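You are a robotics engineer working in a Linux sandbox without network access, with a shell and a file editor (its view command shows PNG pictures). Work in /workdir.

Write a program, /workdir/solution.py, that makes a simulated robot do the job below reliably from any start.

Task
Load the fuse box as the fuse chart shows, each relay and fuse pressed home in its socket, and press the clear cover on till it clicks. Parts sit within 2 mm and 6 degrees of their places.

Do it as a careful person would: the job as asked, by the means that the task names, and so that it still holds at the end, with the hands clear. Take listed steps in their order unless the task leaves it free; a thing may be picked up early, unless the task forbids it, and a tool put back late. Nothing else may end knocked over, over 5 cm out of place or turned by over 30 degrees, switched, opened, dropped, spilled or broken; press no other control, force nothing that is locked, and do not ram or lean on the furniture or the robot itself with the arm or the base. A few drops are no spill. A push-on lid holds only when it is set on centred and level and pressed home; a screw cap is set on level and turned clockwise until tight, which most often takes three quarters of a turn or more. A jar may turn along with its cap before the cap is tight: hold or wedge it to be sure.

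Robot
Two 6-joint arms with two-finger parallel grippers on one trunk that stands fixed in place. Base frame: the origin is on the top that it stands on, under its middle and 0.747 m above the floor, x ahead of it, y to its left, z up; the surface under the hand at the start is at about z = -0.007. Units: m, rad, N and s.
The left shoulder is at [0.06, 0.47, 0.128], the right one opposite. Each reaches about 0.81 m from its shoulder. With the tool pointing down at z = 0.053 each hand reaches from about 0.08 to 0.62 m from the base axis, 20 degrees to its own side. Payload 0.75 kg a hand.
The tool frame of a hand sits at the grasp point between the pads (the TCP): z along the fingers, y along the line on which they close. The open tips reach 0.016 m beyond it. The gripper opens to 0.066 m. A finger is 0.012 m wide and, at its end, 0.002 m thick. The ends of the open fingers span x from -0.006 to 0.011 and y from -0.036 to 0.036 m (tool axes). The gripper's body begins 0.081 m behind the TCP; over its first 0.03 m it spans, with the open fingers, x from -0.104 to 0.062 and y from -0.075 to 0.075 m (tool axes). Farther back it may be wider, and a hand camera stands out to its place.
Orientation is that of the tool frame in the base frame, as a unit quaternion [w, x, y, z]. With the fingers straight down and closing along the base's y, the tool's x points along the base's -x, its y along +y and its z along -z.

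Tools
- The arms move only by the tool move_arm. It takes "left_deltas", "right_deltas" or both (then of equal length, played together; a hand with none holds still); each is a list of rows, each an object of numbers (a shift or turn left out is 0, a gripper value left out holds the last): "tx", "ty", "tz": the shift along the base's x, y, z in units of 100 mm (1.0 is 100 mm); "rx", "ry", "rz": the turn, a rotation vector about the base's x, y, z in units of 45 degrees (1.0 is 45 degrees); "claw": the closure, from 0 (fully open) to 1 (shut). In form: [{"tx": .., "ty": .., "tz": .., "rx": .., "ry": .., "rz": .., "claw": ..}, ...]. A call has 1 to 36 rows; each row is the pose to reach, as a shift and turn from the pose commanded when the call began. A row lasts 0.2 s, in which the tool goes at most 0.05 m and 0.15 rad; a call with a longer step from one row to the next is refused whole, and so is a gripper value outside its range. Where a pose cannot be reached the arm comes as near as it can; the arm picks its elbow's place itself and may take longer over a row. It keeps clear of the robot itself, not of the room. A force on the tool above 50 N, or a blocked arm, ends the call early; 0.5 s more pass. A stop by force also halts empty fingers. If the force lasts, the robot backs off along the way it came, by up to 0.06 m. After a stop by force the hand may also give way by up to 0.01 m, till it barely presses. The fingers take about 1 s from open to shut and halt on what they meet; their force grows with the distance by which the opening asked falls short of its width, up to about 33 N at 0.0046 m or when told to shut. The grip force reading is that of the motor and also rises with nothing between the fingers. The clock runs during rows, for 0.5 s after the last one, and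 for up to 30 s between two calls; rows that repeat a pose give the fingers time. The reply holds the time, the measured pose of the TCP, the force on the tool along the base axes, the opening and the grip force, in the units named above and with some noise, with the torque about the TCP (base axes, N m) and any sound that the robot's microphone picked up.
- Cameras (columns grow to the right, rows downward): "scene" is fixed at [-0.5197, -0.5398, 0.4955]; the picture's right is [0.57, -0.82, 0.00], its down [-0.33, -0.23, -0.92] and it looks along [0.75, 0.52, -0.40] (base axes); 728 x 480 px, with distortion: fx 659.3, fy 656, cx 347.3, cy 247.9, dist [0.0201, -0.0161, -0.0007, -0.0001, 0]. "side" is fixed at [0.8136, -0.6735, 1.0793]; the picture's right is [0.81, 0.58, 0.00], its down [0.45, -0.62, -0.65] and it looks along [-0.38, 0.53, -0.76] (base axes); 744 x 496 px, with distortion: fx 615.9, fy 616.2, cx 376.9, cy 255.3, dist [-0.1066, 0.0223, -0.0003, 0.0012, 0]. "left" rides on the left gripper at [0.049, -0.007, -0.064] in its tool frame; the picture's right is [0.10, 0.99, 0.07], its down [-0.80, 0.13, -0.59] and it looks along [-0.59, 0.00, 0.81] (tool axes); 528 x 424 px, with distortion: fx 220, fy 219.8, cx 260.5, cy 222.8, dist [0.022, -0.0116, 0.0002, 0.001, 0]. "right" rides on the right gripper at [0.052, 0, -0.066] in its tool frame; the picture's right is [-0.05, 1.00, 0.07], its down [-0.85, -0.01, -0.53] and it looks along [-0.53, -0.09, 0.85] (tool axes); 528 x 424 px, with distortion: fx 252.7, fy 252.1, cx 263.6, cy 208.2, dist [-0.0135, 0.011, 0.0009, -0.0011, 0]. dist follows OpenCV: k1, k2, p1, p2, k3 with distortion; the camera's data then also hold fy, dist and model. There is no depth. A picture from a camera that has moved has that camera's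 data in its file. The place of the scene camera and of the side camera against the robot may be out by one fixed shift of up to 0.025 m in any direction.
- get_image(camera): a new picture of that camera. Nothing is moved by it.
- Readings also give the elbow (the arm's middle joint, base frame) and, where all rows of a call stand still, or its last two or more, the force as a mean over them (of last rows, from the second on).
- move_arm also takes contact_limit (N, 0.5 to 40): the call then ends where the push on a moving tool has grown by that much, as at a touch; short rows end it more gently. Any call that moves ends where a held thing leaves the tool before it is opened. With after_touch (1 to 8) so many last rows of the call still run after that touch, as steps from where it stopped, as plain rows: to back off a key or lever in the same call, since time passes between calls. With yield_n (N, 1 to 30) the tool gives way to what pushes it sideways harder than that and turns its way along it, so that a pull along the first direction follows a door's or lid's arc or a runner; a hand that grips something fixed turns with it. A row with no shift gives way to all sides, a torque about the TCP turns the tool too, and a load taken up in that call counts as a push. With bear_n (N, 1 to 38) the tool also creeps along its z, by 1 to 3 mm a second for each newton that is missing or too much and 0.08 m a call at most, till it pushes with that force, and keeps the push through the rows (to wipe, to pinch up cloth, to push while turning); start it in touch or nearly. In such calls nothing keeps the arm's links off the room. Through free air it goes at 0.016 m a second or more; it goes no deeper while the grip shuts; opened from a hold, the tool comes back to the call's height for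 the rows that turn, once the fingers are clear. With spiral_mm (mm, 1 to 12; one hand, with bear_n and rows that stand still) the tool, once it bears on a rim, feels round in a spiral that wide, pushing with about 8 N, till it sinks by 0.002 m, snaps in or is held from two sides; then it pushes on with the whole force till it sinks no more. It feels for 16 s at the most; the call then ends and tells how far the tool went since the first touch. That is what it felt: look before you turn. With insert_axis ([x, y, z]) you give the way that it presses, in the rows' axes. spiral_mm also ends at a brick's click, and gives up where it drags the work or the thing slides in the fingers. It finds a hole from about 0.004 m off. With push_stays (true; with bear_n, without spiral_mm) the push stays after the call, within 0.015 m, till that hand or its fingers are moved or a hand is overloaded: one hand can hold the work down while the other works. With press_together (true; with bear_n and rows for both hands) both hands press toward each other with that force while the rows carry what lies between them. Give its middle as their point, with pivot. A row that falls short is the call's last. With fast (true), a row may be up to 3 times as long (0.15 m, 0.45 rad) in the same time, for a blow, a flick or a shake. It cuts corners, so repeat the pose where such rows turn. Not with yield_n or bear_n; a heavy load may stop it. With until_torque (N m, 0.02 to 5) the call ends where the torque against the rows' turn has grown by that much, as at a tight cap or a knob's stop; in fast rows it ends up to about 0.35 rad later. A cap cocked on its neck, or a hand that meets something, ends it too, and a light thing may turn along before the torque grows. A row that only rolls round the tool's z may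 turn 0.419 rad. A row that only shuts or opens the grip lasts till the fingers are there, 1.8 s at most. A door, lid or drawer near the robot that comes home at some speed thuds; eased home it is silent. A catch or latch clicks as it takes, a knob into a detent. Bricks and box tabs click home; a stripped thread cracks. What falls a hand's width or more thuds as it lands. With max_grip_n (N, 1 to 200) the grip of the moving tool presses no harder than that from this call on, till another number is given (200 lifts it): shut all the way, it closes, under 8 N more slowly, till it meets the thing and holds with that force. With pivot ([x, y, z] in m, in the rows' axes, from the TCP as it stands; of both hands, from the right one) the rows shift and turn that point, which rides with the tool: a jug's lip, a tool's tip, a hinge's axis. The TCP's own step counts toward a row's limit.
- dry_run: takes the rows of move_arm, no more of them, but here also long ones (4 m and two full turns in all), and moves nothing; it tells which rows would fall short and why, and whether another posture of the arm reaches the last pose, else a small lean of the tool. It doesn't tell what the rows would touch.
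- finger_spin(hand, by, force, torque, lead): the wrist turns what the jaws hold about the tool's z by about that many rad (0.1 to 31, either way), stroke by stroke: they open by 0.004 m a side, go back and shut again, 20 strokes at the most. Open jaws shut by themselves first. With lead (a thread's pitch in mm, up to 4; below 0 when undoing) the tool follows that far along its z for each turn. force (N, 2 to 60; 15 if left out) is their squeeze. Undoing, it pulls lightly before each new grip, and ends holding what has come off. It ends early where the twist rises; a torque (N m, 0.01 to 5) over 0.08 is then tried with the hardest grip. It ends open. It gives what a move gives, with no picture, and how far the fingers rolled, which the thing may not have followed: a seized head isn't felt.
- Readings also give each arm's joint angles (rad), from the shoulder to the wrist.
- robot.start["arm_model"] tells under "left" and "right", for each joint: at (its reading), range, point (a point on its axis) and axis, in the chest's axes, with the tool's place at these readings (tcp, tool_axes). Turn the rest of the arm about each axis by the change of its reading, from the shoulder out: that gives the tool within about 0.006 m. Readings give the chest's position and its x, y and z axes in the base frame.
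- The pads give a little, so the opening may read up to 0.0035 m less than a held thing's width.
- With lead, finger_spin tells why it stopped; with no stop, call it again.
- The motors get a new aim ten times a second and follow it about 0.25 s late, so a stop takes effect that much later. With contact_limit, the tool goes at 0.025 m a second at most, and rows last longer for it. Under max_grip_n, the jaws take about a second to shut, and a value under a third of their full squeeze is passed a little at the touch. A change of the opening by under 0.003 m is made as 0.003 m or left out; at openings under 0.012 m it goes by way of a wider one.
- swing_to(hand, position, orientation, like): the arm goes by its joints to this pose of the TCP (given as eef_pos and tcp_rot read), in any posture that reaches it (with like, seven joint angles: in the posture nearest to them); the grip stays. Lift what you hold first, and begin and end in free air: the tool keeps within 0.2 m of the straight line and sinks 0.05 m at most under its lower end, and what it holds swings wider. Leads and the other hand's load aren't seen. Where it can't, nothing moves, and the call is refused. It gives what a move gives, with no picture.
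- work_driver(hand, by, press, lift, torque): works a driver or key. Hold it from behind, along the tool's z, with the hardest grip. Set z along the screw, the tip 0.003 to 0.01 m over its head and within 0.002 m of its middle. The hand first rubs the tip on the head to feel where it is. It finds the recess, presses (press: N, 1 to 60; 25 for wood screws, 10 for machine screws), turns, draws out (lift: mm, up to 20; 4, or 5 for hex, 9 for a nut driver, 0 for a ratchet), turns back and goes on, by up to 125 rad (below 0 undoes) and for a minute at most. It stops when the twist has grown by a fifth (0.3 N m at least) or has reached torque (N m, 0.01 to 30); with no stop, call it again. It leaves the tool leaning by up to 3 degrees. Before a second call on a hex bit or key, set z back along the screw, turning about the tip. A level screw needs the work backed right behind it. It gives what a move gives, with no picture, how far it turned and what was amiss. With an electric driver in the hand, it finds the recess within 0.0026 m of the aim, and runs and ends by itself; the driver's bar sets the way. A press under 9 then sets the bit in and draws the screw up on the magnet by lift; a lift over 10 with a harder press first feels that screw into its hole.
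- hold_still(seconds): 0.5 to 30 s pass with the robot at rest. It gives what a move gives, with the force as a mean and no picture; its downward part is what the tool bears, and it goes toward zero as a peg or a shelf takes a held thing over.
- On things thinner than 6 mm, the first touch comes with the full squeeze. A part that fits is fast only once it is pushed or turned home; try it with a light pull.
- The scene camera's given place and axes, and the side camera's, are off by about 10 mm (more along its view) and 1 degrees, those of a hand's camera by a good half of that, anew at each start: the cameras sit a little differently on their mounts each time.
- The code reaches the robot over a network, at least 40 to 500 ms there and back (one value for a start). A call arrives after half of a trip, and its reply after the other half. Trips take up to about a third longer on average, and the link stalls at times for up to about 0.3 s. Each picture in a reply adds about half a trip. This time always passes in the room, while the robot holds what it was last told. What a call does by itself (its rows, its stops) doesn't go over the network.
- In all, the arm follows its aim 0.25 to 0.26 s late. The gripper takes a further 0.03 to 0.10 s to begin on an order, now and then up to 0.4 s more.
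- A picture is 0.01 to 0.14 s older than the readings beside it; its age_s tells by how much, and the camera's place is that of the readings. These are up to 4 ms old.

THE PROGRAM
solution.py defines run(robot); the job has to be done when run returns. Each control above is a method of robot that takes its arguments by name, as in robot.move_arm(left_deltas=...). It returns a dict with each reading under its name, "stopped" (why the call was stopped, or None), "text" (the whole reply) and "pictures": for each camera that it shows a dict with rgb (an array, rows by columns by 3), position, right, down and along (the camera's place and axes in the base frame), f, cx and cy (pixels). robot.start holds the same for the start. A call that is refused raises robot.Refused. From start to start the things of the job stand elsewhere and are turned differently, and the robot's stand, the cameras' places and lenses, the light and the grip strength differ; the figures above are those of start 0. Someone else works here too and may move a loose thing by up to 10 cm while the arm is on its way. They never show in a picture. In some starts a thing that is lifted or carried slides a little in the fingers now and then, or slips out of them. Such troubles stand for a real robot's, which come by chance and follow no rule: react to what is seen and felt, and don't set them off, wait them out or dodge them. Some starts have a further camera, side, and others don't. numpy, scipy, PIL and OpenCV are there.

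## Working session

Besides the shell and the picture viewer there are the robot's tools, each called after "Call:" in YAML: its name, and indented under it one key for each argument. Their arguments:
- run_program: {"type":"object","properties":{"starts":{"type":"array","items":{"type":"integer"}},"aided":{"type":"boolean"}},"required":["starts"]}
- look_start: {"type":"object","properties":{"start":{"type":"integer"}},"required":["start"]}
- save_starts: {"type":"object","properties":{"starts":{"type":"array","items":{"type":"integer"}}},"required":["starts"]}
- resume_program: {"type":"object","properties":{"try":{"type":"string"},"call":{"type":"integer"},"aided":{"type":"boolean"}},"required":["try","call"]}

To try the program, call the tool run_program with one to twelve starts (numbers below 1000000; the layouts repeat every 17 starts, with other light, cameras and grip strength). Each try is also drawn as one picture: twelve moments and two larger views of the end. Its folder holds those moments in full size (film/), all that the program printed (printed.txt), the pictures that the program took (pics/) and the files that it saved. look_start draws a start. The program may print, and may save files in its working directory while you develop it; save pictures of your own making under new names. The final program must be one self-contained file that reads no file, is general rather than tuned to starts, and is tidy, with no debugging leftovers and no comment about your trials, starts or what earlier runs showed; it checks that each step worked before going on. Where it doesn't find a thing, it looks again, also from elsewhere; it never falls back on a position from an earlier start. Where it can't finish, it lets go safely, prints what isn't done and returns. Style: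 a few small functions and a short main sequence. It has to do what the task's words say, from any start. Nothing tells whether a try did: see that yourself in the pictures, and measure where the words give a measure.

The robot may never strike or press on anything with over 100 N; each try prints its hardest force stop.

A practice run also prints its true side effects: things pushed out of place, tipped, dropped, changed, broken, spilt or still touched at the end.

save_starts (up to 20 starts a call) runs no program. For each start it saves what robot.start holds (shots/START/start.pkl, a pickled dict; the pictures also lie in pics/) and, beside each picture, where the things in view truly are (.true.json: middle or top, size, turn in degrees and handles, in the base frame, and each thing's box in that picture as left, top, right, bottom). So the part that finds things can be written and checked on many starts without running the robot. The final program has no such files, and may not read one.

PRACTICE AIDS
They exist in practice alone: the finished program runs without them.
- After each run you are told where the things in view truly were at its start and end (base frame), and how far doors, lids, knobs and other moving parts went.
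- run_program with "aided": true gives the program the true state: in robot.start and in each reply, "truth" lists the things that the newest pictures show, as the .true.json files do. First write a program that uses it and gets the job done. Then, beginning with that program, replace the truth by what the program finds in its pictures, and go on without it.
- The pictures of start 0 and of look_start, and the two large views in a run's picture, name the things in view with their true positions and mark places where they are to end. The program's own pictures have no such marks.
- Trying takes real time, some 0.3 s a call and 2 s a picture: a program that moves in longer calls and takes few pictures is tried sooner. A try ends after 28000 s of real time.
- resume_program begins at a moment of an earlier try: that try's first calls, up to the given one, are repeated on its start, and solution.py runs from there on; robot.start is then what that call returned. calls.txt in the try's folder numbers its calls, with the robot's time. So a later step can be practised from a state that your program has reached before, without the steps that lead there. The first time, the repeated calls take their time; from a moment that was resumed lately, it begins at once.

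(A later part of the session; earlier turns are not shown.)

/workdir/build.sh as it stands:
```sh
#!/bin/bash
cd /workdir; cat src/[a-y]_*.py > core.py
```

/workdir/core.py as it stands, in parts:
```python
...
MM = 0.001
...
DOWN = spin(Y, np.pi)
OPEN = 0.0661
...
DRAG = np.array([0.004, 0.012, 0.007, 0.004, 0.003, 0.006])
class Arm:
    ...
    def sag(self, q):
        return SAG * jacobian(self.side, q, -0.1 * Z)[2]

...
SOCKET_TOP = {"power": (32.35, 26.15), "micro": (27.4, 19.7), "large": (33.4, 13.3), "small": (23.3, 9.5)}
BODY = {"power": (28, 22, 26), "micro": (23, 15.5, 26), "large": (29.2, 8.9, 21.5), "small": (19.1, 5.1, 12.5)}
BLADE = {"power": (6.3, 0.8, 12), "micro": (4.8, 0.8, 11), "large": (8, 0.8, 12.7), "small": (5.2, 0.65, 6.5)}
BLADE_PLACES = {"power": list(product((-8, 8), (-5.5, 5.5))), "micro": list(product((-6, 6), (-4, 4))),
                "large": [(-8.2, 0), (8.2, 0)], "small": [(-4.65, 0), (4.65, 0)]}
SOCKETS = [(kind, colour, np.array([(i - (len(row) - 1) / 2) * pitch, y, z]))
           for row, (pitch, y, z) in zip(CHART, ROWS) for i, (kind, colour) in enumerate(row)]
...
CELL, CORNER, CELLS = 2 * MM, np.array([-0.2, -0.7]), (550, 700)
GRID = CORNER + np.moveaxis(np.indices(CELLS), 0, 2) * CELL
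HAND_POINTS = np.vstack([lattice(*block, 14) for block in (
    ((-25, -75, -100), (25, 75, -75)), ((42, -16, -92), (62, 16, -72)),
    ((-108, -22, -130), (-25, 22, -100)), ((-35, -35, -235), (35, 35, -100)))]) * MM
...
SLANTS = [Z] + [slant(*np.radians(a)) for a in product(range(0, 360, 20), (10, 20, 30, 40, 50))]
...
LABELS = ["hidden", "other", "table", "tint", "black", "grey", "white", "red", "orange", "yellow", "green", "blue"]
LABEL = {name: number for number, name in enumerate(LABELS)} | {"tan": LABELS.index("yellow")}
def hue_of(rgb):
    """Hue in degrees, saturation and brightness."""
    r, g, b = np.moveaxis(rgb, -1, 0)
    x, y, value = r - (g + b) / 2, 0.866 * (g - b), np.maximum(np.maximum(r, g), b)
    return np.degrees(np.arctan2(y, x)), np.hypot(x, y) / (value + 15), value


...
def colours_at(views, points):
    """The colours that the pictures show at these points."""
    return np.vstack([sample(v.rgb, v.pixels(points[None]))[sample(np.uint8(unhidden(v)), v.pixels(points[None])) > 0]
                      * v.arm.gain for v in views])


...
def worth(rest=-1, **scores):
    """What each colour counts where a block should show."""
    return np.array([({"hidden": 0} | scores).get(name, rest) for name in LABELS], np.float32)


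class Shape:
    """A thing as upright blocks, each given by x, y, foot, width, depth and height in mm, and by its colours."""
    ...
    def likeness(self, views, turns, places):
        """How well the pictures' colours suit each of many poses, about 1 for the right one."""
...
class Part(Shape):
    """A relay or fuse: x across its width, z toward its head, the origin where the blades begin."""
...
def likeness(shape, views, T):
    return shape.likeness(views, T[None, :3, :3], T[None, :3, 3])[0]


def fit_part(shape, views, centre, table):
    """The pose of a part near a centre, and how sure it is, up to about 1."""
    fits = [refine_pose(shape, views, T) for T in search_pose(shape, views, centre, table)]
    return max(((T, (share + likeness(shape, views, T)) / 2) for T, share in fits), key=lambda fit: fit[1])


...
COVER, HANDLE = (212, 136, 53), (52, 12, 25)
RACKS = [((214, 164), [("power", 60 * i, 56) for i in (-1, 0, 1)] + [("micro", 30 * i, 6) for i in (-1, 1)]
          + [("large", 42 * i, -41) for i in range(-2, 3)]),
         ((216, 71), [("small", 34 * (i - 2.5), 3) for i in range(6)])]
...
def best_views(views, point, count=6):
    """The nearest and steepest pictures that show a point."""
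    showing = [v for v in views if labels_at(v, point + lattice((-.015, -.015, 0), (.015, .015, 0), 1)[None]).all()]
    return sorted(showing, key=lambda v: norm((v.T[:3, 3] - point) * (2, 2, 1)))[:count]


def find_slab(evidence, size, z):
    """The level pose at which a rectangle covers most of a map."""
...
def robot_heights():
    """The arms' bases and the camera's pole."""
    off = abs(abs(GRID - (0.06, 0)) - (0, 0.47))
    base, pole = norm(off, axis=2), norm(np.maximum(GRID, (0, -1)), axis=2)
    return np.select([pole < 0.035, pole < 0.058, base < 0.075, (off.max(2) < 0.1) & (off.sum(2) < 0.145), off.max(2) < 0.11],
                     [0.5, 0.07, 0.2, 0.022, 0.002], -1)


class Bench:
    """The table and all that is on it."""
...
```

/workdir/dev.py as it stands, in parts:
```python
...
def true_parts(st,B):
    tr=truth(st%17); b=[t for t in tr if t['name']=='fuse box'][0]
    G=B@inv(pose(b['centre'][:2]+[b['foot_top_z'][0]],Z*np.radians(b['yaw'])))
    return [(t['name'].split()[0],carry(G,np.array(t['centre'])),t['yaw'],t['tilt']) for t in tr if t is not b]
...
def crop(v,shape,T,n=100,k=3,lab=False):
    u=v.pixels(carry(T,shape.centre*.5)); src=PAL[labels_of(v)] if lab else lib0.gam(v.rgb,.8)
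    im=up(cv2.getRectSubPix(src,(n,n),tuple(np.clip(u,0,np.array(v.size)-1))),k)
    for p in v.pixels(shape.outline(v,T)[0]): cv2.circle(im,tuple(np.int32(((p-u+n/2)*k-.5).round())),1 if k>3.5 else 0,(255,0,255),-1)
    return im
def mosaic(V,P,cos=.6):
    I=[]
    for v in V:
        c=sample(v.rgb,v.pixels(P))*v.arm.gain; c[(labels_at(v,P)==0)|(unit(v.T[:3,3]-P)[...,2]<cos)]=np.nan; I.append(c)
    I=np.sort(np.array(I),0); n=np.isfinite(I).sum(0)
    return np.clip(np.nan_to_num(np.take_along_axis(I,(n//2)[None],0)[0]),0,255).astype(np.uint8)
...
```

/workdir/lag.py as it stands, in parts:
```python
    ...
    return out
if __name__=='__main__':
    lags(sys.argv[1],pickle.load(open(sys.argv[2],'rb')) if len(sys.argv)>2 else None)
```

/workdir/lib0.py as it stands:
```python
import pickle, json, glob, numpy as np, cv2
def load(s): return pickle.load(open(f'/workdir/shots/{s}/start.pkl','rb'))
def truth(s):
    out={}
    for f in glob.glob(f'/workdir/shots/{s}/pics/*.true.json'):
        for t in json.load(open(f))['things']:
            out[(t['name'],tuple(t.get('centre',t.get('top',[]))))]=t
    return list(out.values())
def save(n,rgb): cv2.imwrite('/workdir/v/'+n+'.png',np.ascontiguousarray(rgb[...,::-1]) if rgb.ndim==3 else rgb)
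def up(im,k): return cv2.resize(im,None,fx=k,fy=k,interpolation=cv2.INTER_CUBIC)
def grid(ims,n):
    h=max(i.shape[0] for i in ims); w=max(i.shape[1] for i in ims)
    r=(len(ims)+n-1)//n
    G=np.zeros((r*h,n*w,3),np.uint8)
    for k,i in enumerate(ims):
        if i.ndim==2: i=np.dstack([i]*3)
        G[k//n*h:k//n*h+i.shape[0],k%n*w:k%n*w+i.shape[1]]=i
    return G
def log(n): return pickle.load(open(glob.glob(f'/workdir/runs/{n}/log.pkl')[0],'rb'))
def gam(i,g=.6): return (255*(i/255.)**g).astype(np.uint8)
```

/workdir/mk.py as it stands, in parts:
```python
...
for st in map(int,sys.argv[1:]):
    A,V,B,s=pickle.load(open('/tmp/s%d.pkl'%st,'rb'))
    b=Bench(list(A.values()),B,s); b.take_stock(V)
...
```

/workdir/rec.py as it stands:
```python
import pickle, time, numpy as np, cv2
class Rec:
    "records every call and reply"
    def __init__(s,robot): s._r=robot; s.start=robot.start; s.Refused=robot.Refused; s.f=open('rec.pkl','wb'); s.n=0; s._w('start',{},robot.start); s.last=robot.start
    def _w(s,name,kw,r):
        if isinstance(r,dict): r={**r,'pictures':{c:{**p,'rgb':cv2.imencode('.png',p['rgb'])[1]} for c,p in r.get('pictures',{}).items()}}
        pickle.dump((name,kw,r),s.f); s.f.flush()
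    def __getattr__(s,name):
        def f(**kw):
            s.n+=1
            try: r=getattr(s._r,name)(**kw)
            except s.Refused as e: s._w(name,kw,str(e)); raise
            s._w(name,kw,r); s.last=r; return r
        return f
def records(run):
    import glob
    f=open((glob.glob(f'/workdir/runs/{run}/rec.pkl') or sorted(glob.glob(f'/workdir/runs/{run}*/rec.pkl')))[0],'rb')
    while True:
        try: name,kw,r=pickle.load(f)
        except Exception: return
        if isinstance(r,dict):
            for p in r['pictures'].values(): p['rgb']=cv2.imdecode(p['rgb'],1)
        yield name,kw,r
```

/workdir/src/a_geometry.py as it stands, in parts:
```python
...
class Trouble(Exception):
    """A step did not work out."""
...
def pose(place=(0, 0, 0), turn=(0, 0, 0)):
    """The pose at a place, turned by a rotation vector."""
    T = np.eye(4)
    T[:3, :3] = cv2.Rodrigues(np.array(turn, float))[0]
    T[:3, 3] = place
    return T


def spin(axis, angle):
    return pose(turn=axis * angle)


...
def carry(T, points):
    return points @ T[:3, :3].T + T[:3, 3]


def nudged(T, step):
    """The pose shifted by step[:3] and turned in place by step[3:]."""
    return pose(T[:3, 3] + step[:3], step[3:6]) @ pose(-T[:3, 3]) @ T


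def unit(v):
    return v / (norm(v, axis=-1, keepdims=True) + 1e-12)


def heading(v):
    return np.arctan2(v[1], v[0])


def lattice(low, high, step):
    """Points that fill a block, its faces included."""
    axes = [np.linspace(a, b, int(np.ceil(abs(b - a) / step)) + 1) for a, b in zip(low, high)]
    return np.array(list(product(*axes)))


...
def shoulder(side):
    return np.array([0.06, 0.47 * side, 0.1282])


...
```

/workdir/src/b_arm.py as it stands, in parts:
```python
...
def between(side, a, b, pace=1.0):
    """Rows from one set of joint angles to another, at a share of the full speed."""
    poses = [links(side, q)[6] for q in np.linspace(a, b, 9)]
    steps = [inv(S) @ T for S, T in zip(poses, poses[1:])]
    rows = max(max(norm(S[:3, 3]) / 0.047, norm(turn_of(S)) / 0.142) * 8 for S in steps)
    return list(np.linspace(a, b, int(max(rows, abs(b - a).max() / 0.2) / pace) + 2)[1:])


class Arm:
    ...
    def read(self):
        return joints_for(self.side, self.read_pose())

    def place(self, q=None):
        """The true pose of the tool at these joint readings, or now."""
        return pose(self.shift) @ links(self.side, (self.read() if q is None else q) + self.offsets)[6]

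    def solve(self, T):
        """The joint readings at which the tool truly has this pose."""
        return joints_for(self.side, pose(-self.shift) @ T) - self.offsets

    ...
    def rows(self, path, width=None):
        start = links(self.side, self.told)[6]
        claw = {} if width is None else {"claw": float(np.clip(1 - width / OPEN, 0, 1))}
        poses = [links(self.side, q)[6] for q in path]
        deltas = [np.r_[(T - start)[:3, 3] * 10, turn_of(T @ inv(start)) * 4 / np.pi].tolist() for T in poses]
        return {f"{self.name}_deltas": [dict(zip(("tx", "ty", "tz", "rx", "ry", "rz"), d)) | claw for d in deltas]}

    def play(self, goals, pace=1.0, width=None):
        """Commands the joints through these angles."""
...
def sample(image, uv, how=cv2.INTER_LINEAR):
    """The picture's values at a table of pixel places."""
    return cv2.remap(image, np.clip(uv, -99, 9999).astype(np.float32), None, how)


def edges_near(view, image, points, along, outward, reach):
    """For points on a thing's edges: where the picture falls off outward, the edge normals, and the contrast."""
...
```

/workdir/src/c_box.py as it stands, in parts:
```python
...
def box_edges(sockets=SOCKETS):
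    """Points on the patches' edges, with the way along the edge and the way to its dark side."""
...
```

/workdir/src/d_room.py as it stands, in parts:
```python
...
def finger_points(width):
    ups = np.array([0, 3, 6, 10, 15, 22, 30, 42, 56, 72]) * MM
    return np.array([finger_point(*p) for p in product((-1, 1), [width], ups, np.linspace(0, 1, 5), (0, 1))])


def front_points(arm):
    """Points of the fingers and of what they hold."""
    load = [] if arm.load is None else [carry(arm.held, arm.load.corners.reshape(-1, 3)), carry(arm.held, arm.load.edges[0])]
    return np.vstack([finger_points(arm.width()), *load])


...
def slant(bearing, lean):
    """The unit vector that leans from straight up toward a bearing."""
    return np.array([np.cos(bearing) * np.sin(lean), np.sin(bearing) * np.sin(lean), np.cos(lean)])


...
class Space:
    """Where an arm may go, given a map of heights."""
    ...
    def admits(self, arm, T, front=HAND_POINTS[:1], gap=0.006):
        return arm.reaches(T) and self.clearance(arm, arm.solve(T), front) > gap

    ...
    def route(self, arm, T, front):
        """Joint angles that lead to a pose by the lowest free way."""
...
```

```bash
cd /workdir && cat > ed.py <<'EOF'
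def rep(f,*pairs):
    import glob
    f=glob.glob('/workdir/src/%s_*.py'%f)[0]; s=open(f).read()
    for a,b in zip(pairs[::2],pairs[1::2]):
        if isinstance(a,tuple):
            i=s.index(a[0]); j=s.index(a[1],i+1) if a[1] else len(s); s=s[:i]+b+s[j:]
        else:
            assert s.count(a)==1,(s.count(a),a); s=s.replace(a,b)
    open(f,'w').write(s)
EOF
python - <<'EOF'
from ed import rep
rep('d','''by the lowest free way."""''','''by the lowest free way, or None."""''',
('''        raise Trouble(f"no free way for''',None),'''
    def travel(self, arm, T, width=None):
        stops = self.route(arm, T, np.vstack([front_points(arm), finger_points(width or 0)]))
        if stops is None:
            raise Trouble(f"no free way for the {arm.name} arm")
        goals = [q + arm.sag(q) + DRAG * np.tanh((q - last) / 0.003) for last, q in zip([arm.read(), *stops], stops)]
        arm.play(goals + goals[-1:], width=width)

    def allows(self, arm, *poses):
        """Whether there is a way through these poses on which the arm also keeps clear of its own base."""
        stops = self.route(arm, poses[0], front_points(arm))
        if stops is None or norm((carry(poses[-1], HAND_POINTS) - shoulder(arm.side))[:, :2], axis=1).min() > 0.18:
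            return stops is not None
        stops += [arm.solve(T) for T in poses[1:]]
        path = [q for a, b in zip([arm.told, *stops], stops) for q in between(arm.side, a, b, 3)]
        text = arm.robot.dry_run(**arm.rows(path[:36]))["text"]
        if "fall short" in text: log('dry', len(path), text[:150])  # DEV
        return "fall short" not in text

    def look(self, arm, target, distance, wish=Z, roll=0, ways=SLANTS):
        """A picture of a target, as nearly from the wished way and with the wished wrist roll as can be."""
        options = sorted(product(ways, (0, -0.6, 0.6, -1.2, 1.2, -2, 2), (1, 1.25, 1.5)),
                         key=lambda o: norm(o[0] - wish) + 0.3 * abs(o[1]) + o[2])
        for way, more, farther in options:
            T = (pose(target + way * distance * farther, unit(np.cross(Z, way)) * np.arccos(way[2]))
                 @ spin(Z, heading(target - shoulder(arm.side)) + roll + more) @ DOWN @ spin(Y, 0.19) @ pose(-arm.mount[:3, 3]))
            if self.admits(arm, T, finger_points(OPEN), 0.022) and self.allows(arm, T):
                self.travel(arm, T, OPEN)
                return arm.look()
        raise Trouble("no free place to look from")


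''')
rep('e',('LABELS = ','def hue_of'),'''LABELS = ["hidden", "other", "table", "tint", "black", "grey", "white", "warm", "green", "blue"]
TONES = {"red": (0, 0.68), "orange": (19, 0.55), "tan": (35, 0.38), "yellow": (47, 0.52)}  # hue and saturation


''',
('''                 "red": (strength''','''                 "blue"'''),'''                 "warm": (strength > 0.22) & (-25 < hue) & (hue < 75),
''',
'''(strength * value > table_strength * table_value + 24),''','''(strength * value > table_strength * table_value
                                                   + np.where(value > 1.22 * table_value, 8, 22)),''',
'''def labels_at(''','''def label_for(colour):
    return "warm" if colour in TONES else colour


def labels_at(''',
('''    def outline(''','''class Part'''),'''    def crossings(self, view, T, points):
        """Which blocks lie on the lines of sight to points in the thing's frame, and which of them in front."""
        to_eye = unit(carry(inv(T), view.T[:3, 3]) - points)[:, None] + 1e-9
        ends = (self.middles + self.halves * [[[[-1]]], [[[1]]]] - points[:, None]) / to_eye
        enter, leave = ends.min(0).max(2), ends.max(0).min(2)
        return enter < leave, (enter < leave) & (leave > 0)

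    def outline(self, view, T):
        """The edge points that stand against another colour in this picture, the ways along and outward."""
        points, along, outward, blocks = self.edges
        crossed, in_front = self.crossings(view, T, points + outward * 0.1 * MM)
        keep = ~np.any(in_front | crossed & self.alike[blocks], 1) & (labels_at(view, carry(T, points)[None])[0] > 0)
        return carry(T, points[keep]), along[keep] @ T[:3, :3].T, outward[keep] @ T[:3, :3].T


''',
('''    def __init__(self, kind, colour, scale):''','''LYING = '''),'''    def __init__(self, kind, colour, socket, scale):
        (w, t, h), own, length = BODY[kind], label_for(colour), BLADE[kind][2]
        if kind in ("power", "micro"):
            dark, metal = worth(black=1, tint=0.3, warm=0), worth(warm=2, **{own: 0})
            can = dark if own == "black" else worth(grey=1, other=0, white=-0.5, black=-0.3, warm=-0.3)
            blocks = [(0, 0, 0, w, t, 2.5, dark), (0, 0, 2.5, w - 0.6, t - 1.1, h - 2.5, can)]
        else:
            plastic, metal = worth(grey=-0.5, white=-0.5, **{own: 1}), worth(grey=1, white=0.3, other=0, **{own: 0})
            blocks = [(0, 0, 0, w - 0.9, t - 1.2, h - 2, plastic), (0, 0, h - 2, w, t, 2, plastic)]
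        super().__init__(blocks + [(x, y, -length, *BLADE[kind], metal) for x, y in BLADE_PLACES[kind]], scale)
        self.name = f"{colour} {kind} {'relay' if kind in ('power', 'micro') else 'fuse'}"
        self.kind, self.colour, self.looks, self.socket = kind, colour, (kind, own), pose(socket * MM * scale)
        self.size, self.blade = np.array(BODY[kind]) * MM * scale, length * MM * scale
        self.centre = Z * self.size[2] / 2
        self.T, self.tone, self.seated = None, None, False

    def tone_in(self, views):
        """Hue and saturation of the body."""
        hue, strength, _ = hue_of(colours_at(views, carry(self.T, self.centre + lattice(-self.size / 4, self.size / 4, 0.002))))
        warm = (strength > 0.22) & (abs(hue - 25) < 50)
        return np.median([hue[warm], strength[warm]], 1) if warm.any() else np.zeros(2)


''')
rep('f',('class Bench',None),'''class Bench:
    """The table and all that is on it."""

    def __init__(self, arms, box, scale):
        self.arms, self.scale, self.table, self.doubted, self.rounds = arms, scale, box[2, 3], [], 0
        self.parts = [Part(*socket, scale) for socket in SOCKETS]
        self.box = Shape([(0, 0, 0, *BOX, worth()), (0, 0, 0, 248, 26, 5, worth())]
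                         + [(x, y, 0, *SOCKET_TOP[kind], z, worth()) for kind, _, (x, y, z) in SOCKETS], scale)
        self.cover = Shape([(0, 0, 0, *COVER, worth(0, tint=1, table=-1)), (0, 0, COVER[2], *HANDLE, worth(black=1))], scale)
        self.box.T, self.cover.T, self.fixed, self.bare = box, None, None, None

    def heights(self, things, ground=None):
        heights = np.full(CELLS, self.table, np.float32) if ground is None else ground.copy()
        for thing in things:
            if thing.T is not None:
                raise_heights(heights, thing)
        return heights

    def space(self, without=None):
        return Space(self.heights([t for t in (self.box, self.cover, *self.parts) if t is not without], self.fixed))

    def take_stock(self, views):
        """Finds the box, signs, racks, cover and loose parts in the pictures."""
        floor, top = votes(views, self.table), votes(views, self.table + 0.03)
        self.bare = floor["table"] + floor["tint"] > 0.4
        near = norm(GRID - self.box.T[:2, 3], axis=2) < 0.26
        slab = find_slab((top["black"] - top["table"] - top["tint"] - top["white"]) * near, self.box.halves[0] * 2, self.table)
        self.box.T = max(slab, slab @ spin(Z, np.pi), key=lambda T: T[:, 0] @ self.box.T[:, 0])
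        self.track_box(best_views(views, slab[:3, 3], 4), 0.021)
        boxed = self.heights([self.box]) > self.table + MM
        slab = find_slab((floor["tint"] - 3 * floor["table"]) * ~boxed, self.cover.halves[0] * 2, self.table)
        self.cover.T = self.settle(self.cover, views, slab)
        self.fixed = np.maximum(robot_heights(), self.sign_heights(floor))
        field = (self.fixed < self.table + 0.04) & (self.sign_heights(floor) < self.table + 0.01) & FIELD
        white = votes(views, self.table + 0.01)
        white = np.where(field & ~boxed, white["white"] + white["grey"] - 2 * white["table"], -1)
        for size, sockets in RACKS:
            rack = self.heights([self.find_rack(views, white, size, sockets)])
            white[rack > rack.min()], self.fixed = -1, np.maximum(self.fixed, rack)
        self.find_parts(views, field)

    def track_box(self, views, reach=0.009):
        """Finds the box, which slides easily, within a reach of where it was."""
        points, along, outward = box_edges()
        points, T, free = points * self.scale, self.box.T, []
        greys = [view.rgb.mean(2, dtype=np.float32) for view in views]
        for view in views:
            screens = [(part, T @ part.socket) for part in self.parts if part.seated]
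            screens += [(view.arm.load, view.arm.place(view.q) @ view.arm.held)] if isinstance(view.arm.load, Part) else []
            free.append(np.all([labels_at(view, carry(T, points)[None])[0] > 0]
                               + [~thing.crossings(view, S, carry(inv(S) @ T, points))[1].any(1) for thing, S in screens], 0))
        shifts, turns = lattice((-reach, -reach, 0), (reach, reach, 0), 0.0015), np.arange(-8 * reach, 8 * reach, 0.017)

        def contrast(turn):
            sides = [carry(T @ spin(Z, turn), points + outward * out) + shifts[:, None] for out in (-MM, MM)]
            return sum(np.tanh(np.subtract(*(sample(grey, view.pixels(side[:, seen][:, ::2])) for side in sides)) / 30).sum(1)
                       for view, grey, seen in zip(views, greys, free) if seen.any()) + np.zeros(len(shifts))
        turn, shift = divmod(np.argmax([contrast(turn) for turn in turns]), len(shifts))
        T, x = pose(shifts[shift]) @ T @ spin(Z, turns[turn]), np.zeros(6)
        spread = (0.003, 0.003, 0.0005, 0.002, 0.002, 0.03)
        for pixels in (4, 2, 1.5):
            now, found = nudged(T, x), []
            for view, grey, seen in zip(views, greys, free):
                uv, normal, fall = edges_near(view, grey, carry(now, points), along @ now[:3, :3].T, outward @ now[:3, :3].T, pixels)
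                found.append((view, *(a[seen & (fall > 5)] for a in (points, uv, normal))))
            x = least_squares(lambda x: np.r_[edge_misses(found, nudged(T, x)), x / spread / 2], x, x_scale=spread,
                              loss="cauchy", f_scale=pixels / 4, max_nfev=12).x
        share = np.sum(abs(edge_misses(found, nudged(T, x))) < 0.7) / max(np.sum(free), 60)
        log('box', (nudged(T, x) - self.box.T)[:3, 3] * 1e3, np.degrees(turns[turn] + x[5]), share, np.sum(free))  # DEV
        if share < 0.3:
            raise Trouble("the box is not where it was")
        self.box.T = nudged(T, x * (1, 1, 0, 0, 0, 1))
        for part in self.parts:
            part.T = self.box.T @ part.socket if part.seated else part.T
        return nudged(T, x)

    def settle(self, shape, views, T):
        """Refines the pose of a big thing that stands level."""
        near = best_views(views, T[:3, 3], 8)
        return refine_pose(shape, near, T, (0.02, 0.02, 1e-4, 1e-3, 1e-3, 0.1), (8, 5, 3, 2))[0]

    def sign_heights(self, floor):
        """The signs lean back from where the table is last seen."""
        seen = ndimage.binary_opening(floor["table"] + floor["tint"] > 0.3, np.ones((3, 3)))
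        pieces, _ = ndimage.label(ndimage.grey_opening(~seen & (GRID[..., 0] > 0.36), (25, 25)))
        sign = np.isin(pieces, pieces[-1]) & (pieces > 0)
        rise = np.minimum(np.cumsum(np.maximum.accumulate(sign), 0) * CELL * 1.9, 0.32)
        return self.table + ndimage.maximum_filter1d(rise, 9, 1)

    def find_rack(self, views, white, size, sockets):
        rack = Shape([(0, 0, 0, *size, 10, worth())]
                     + [(x, y, 10, *SOCKET_TOP[kind], BLADE[kind][2] + 1.5, worth()) for kind, x, y in sockets], self.scale)
        T = self.settle(rack, views, find_slab(white, rack.halves[0] * 2, self.table))
        slots = np.array([(x + a, y + b, BLADE[kind][2] + 11.5) for kind, x, y in sockets for a, b in BLADE_PLACES[kind]])
        near = best_views(views, T[:3, 3])
        rack.T = min(T, T @ spin(Z, np.pi), key=lambda T: colours_at(near, carry(T, slots * MM * self.scale)).mean())
        return rack

    def spots(self, levels, label, field):
        """Where a part of this colour may be."""
        maps = np.array([ndimage.uniform_filter(level[label], 7 if label in ("black", "grey") else 4)
                         for level in levels.values()])
        evidence = maps.max(0) * field
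        if label in ("black", "grey"):
            evidence *= ndimage.maximum_filter(np.max([level["warm"] for level in levels.values()], 0) * field, 25) > 0.35
        evidence = ndimage.gaussian_filter(evidence, 2)
        for _ in range(16):
            i, j = np.unravel_index(evidence.argmax(), CELLS)
            if evidence[i, j] > 0.12:
                around = maps[:, i - 8:i + 9, j - 8:j + 9]
                yield np.r_[GRID[i, j], list(levels)[(around**3).sum((1, 2)).argmax()]]
            evidence[norm(GRID - GRID[i, j], axis=2) < 0.02] = 0

    def find_parts(self, views, field):
        """Gives each loose part the best fit that no surer one overlaps."""
        loose = [part for part in self.parts if not part.seated]
        levels = {z: votes(views, z) for z in self.table + np.array([4, 13, 22, 32]) * MM}
        field = field & (self.heights([self.box]) < self.table + 0.02)
        fits = []
        for like in {part.looks: part for part in loose}.values():
            for spot in self.spots(levels, like.looks[1], field):
                if near := best_views(views, spot):
                    T, sure = fit_part(like, near, spot, self.table)
                    doubts = sum(looks == like.looks and norm(place - spot) < 0.02 for looks, place in self.doubted)
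                    fits.append((sure - 0.2 * doubts, sure, T, like))
        for part in loose:
            part.T = None
        for _, sure, T, like in sorted(fits, key=lambda fit: -fit[0]):
            unfound = [p for p in loose if p.T is None and p.looks == like.looks]
            apart = all(norm(carry(p.T, p.centre) - carry(T, like.centre)) > 0.35 * (p.size[0] + like.size[0])
                        for p in self.parts if p.T is not None)
            if sure > 0.35 and unfound and apart:
                unfound[0].T = T
                unfound[0].tone = unfound[0].tone_in(best_views(views, T[:3, 3]) or views)
                unfound[0].sure = sure  # DEV
            elif apart and sure > 0.45: log('  spare', like.looks, sure, T[:3, 3] * 1e3)  # DEV
        self.sort_colours()

    def sort_colours(self):
        """Tells red, orange, tan and yellow fuses apart by comparing them."""
        for kind in ("large", "small"):
            group = [part for part in self.parts if part.looks == (kind, "warm") and not part.seated]
            found = [(part.T, part.tone) for part in group]
            cost = [0 if T is None else norm((tone - TONES[part.colour]) * (1, 40))**2 for part in group for T, tone in found]
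            for i, j in zip(*linear_sum_assignment(np.reshape(cost, (len(group),) * 2) - np.eye(len(group)))):
                group[i].T, group[i].tone = found[j]


''',
'def raise_heights(heights, shape, T):','def raise_heights(heights, thing):','carry(T, shape.corners):','carry(thing.T, thing.corners):','''where=patch > 0)
    return heights
''','''where=patch > 0)
''',
'COVER, HANDLE = (212','BOX, COVER, HANDLE = (216, 140, 31), (212',
'''def votes(''','''FIELD = (GRID[..., 0] > -0.05) & (abs(GRID[..., 1]) < 0.6)


def votes(''')
rep('e','''def refine_pose(''','''def edge_misses(found, T):
    """How many pixels a thing's points lie beside the edges found for them."""
    return np.concatenate([[]] + [((view.pixels(carry(T, points)) - uv) * normal).sum(1) for view, points, uv, normal in found])


def refine_pose(''',
('''
        def misses(x):
            moved''','''def likeness(shape'''),'''        soft = reach / 4
        x = least_squares(lambda x: np.r_[np.arcsinh(edge_misses(found, T @ pose(x[:3], x[3:])) / soft) * soft, x / spread],
                          x, x_scale=spread, max_nfev=8).x
    T = T @ pose(x[:3], x[3:])
    return T, np.sum(abs(edge_misses(found, T)) < 0.7) / max(count, 20)


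''')
EOF
./build.sh; cat > t.py <<'EOF'
from dev import *
def check(st,b,V,ims,bad):
    B=b.box.T; t=time.time(); b.take_stock(V); P=true_parts(st,B); out=[]
    H=b.space().maps[0]
    for p in b.parts:
        if p.T is None: out.append('MISSING '+p.name); continue
        c=carry(p.T,Z*(p.size[2]-p.blade)/2); k,ct,yaw,tilt=min(P,key=lambda t:norm(t[1]-c))
        e=np.degrees(np.arccos(slant(np.radians(yaw-90),np.radians(tilt))@p.T[:3,2]))
        if norm(ct-c)>.007 or e>12 or k!=p.kind:
            out.append('%s %.0fmm %.0fdeg'%(p.name,norm(ct-c)*1e3,e)); bad.append(cv2.putText(crop((best_views(V,c) or V)[0],p,p.T,50,4),'%d %s'%(st,p.name),(2,14),0,.5,(255,255,255)))
    print(st,round(time.time()-t,1),out)
    m=mosaic(V,np.dstack([GRID,np.full(CELLS,B[2,3]+.01)])); lv=np.digitize(H-B[2,3],[.003,.015,.035,.06,.1,.2]).astype(np.uint8); m[cv2.dilate(lv,np.ones((2,2)))>lv]=(255,0,255); ims.append(up(m[480:50:-1,650:50:-1],1.05))
if __name__=='__main__':
    ims=[];bad=[]
    for st in map(int,sys.argv[1:]):
        A,V,B,s=pickle.load(open('/tmp/s%d.pkl'%st,'rb'))
        for a in A.values(): a.load=None
        check(st,Bench(list(A.values()),B,s),V,ims,bad)
    save('a'+sys.argv[1],grid(ims,3)); save('b'+sys.argv[1],grid(bad,9))
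EOF
export OMP_NUM_THREADS=1; rm -f log.txt; (python t.py 1 2 5 6 7 & python t.py 8 9 11 12 15; wait); grep box log.txt; grep -c spare log.txt; python -c "
from lib0 import *
save('p',grid([cv2.imread('v/b%d.png'%i)[...,::-1] for i in (1,8)],1))"
```

```text
Traceback (most recent call last):
  File "/workdir/t.py", line 18, in <module>
    check(st,Bench(list(A.values()),B,s),V,ims,bad)
    ~~~~~^^^^^^^^^^^^^^^^^^^^^^^^^^^^^^^^^^^^^^^^^^
  File "/workdir/t.py", line 3, in check
    B=b.box.T; t=time.time(); b.take_stock(V); P=true_parts(st,B); out=[]
                              ~~~~~~~~~~~~^^^
  File "/workdir/core.py", line 848, in take_stock
    floor, top = votes(views, self.table), votes(views, self.table + 0.03)
                 ~~~~~^^^^^^^^^^^^^^^^^^^
  File "/workdir/core.py", line 783, in votes
    labels = cv2.warpPerspective(labels_of(view), warp, CELLS[::-1], flags=cv2.WARP_INVERSE_MAP)
                                 ~~~~~~~~~^^^^^^
  File "/workdir/core.py", line 610, in labels_of
    view.labels = np.select(list(tests.values()), [LABEL[name] for name in tests], LABEL["other"]).astype(np.uint8)
                                                   ^^^^^
NameError: name 'LABEL' is not defined. Did you mean: 'LABELS'?
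Traceback (most recent call last):
  File "/workdir/t.py", line 18, in <module>
    check(st,Bench(list(A.values()),B,s),V,ims,bad)
    ~~~~~^^^^^^^^^^^^^^^^^^^^^^^^^^^^^^^^^^^^^^^^^^
  File "/workdir/t.py", line 3, in check
    B=b.box.T; t=time.time(); b.take_stock(V); P=true_parts(st,B); out=[]
                              ~~~~~~~~~~~~^^^
  File "/workdir/core.py", line 848, in take_stock
    floor, top = votes(views, self.table), votes(views, self.table + 0.03)
                 ~~~~~^^^^^^^^^^^^^^^^^^^
  File "/workdir/core.py", line 783, in votes
    labels = cv2.warpPerspective(labels_of(view), warp, CELLS[::-1], flags=cv2.WARP_INVERSE_MAP)
                                 ~~~~~~~~~^^^^^^
  File "/workdir/core.py", line 610, in labels_of
    view.labels = np.select(list(tests.values()), [LABEL[name] for name in tests], LABEL["other"]).astype(np.uint8)
                                                   ^^^^^
NameError: name 'LABEL' is not defined. Did you mean: 'LABELS'?
grep: log.txt: No such file or directory
grep: log.txt: No such file or directory
[ WARN:0@0.006] global loadsave.cpp:275 findDecoder imread_('v/b1.png'): can't open/read file: check file path/integrity
Traceback (most recent call last):
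  File "<string>", line 3, in <module>
    save('p',grid([cv2.imread('v/b%d.png'%i)[...,::-1] for i in (1,8)],1))
                   ~~~~~~~~~~~~~~~~~~~~~~~~~^^^^^^^^^^
TypeError: 'NoneType' object is not subscriptable
```

View /workdir/v/p.png

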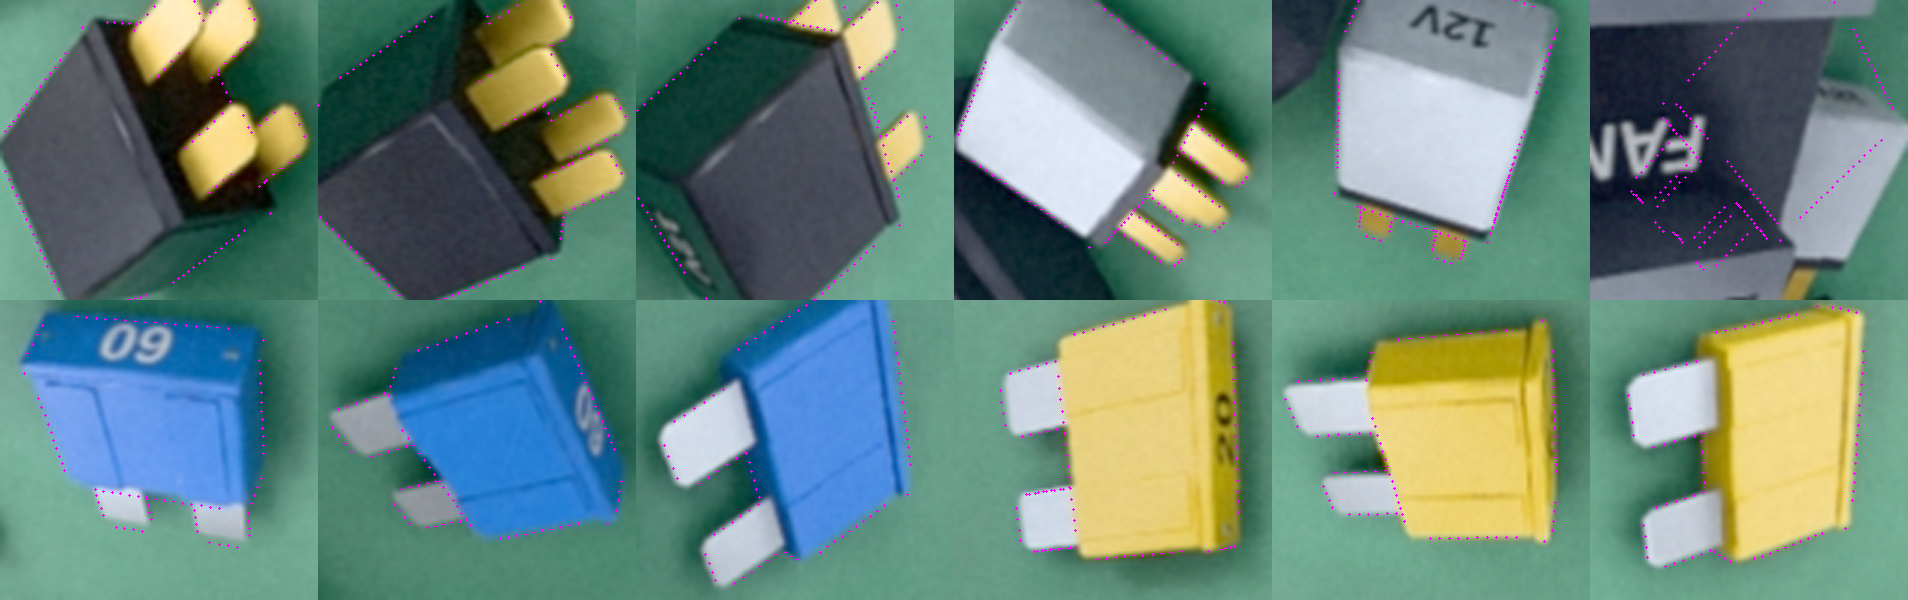

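```bash
cd /workdir && python - <<'EOF'
from ed import rep
rep('e','[LABEL[name] for name in tests], LABEL["other"]).astype(np.uint8)','list(map(LABELS.index, tests)), LABELS.index("other")).astype(np.uint8)')
EOF
./build.sh; export OMP_NUM_THREADS=1; sed -i 's/for a in A.values(): a.load=None/for v in V: v.arm.load=None; v.labels=None/' t.py; (python t.py 1 2 5 6 7 & python t.py 8 9 11 12 15; wait) 2>&1 | tail -12; grep box log.txt; grep -c spare log.txt; python -c "
from lib0 import *
save('p',grid([cv2.imread('v/b%d.png'%i)[...,::-1] for i in (1,8)],1))"; wc -l core.py
```

```text
8 27.7 ['red small fuse 147mm 138deg', 'yellow small fuse 0mm 12deg']
9 27.5 ['green large fuse 4mm 18deg', 'green small fuse 2mm 15deg', 'yellow small fuse 219mm 55deg', 'red small fuse 216mm 150deg']
11 26.0 ['MISSING green small fuse', 'red small fuse 53mm 45deg']
12 27.2 ['yellow large fuse 3mm 20deg', 'red small fuse 91mm 23deg', 'MISSING green small fuse', 'red small fuse 1mm 14deg']
15 30.1 ['tan small fuse 3mm 14deg', 'yellow small fuse 2mm 13deg', 'red small fuse 156mm 78deg']
1 28.7 ['red small fuse 2mm 12deg', 'tan small fuse 254mm 107deg', 'yellow small fuse 251mm 107deg', 'red small fuse 137mm 82deg']
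2 28.7 ['tan small fuse 302mm 59deg', 'yellow small fuse 272mm 61deg', 'red small fuse 78mm 95deg']
5 28.1 ['yellow large fuse 101mm 25deg', 'blue large fuse 3mm 18deg', 'yellow small fuse 1mm 12deg', 'red small fuse 75mm 126deg']
6 30.1 ['red small fuse 172mm 46deg', 'yellow small fuse 158mm 156deg']
7 30.2 ['orange large fuse 2mm 110deg', 'red small fuse 46mm 178deg']
box [-1.8  0.6 -0.2] 0.56 0.79 2415
box [ 0.2 -1.  -0.2] -0.56 0.83 2533
box [ 1.1 -1.   0. ] 0.26 0.85 2527
box [ 1.5  2.2 -0.1] -1.52 0.83 2558
box [ 3.5  2.8 -0.2] 1.52 0.8 2498
box [ 1.3 -0.6 -0. ] -0.25 0.78 2568
box [ 0.4 -1.8  0.1] 2.08 0.88 2651
box [2.4 2.5 0.1] 3.22 0.81 2373
box [ 1.5  0.2 -0. ] 3.15 0.87 2645
box [ 1.  -2.1  0. ] 5.84 0.83 2474
165
972 core.py
```

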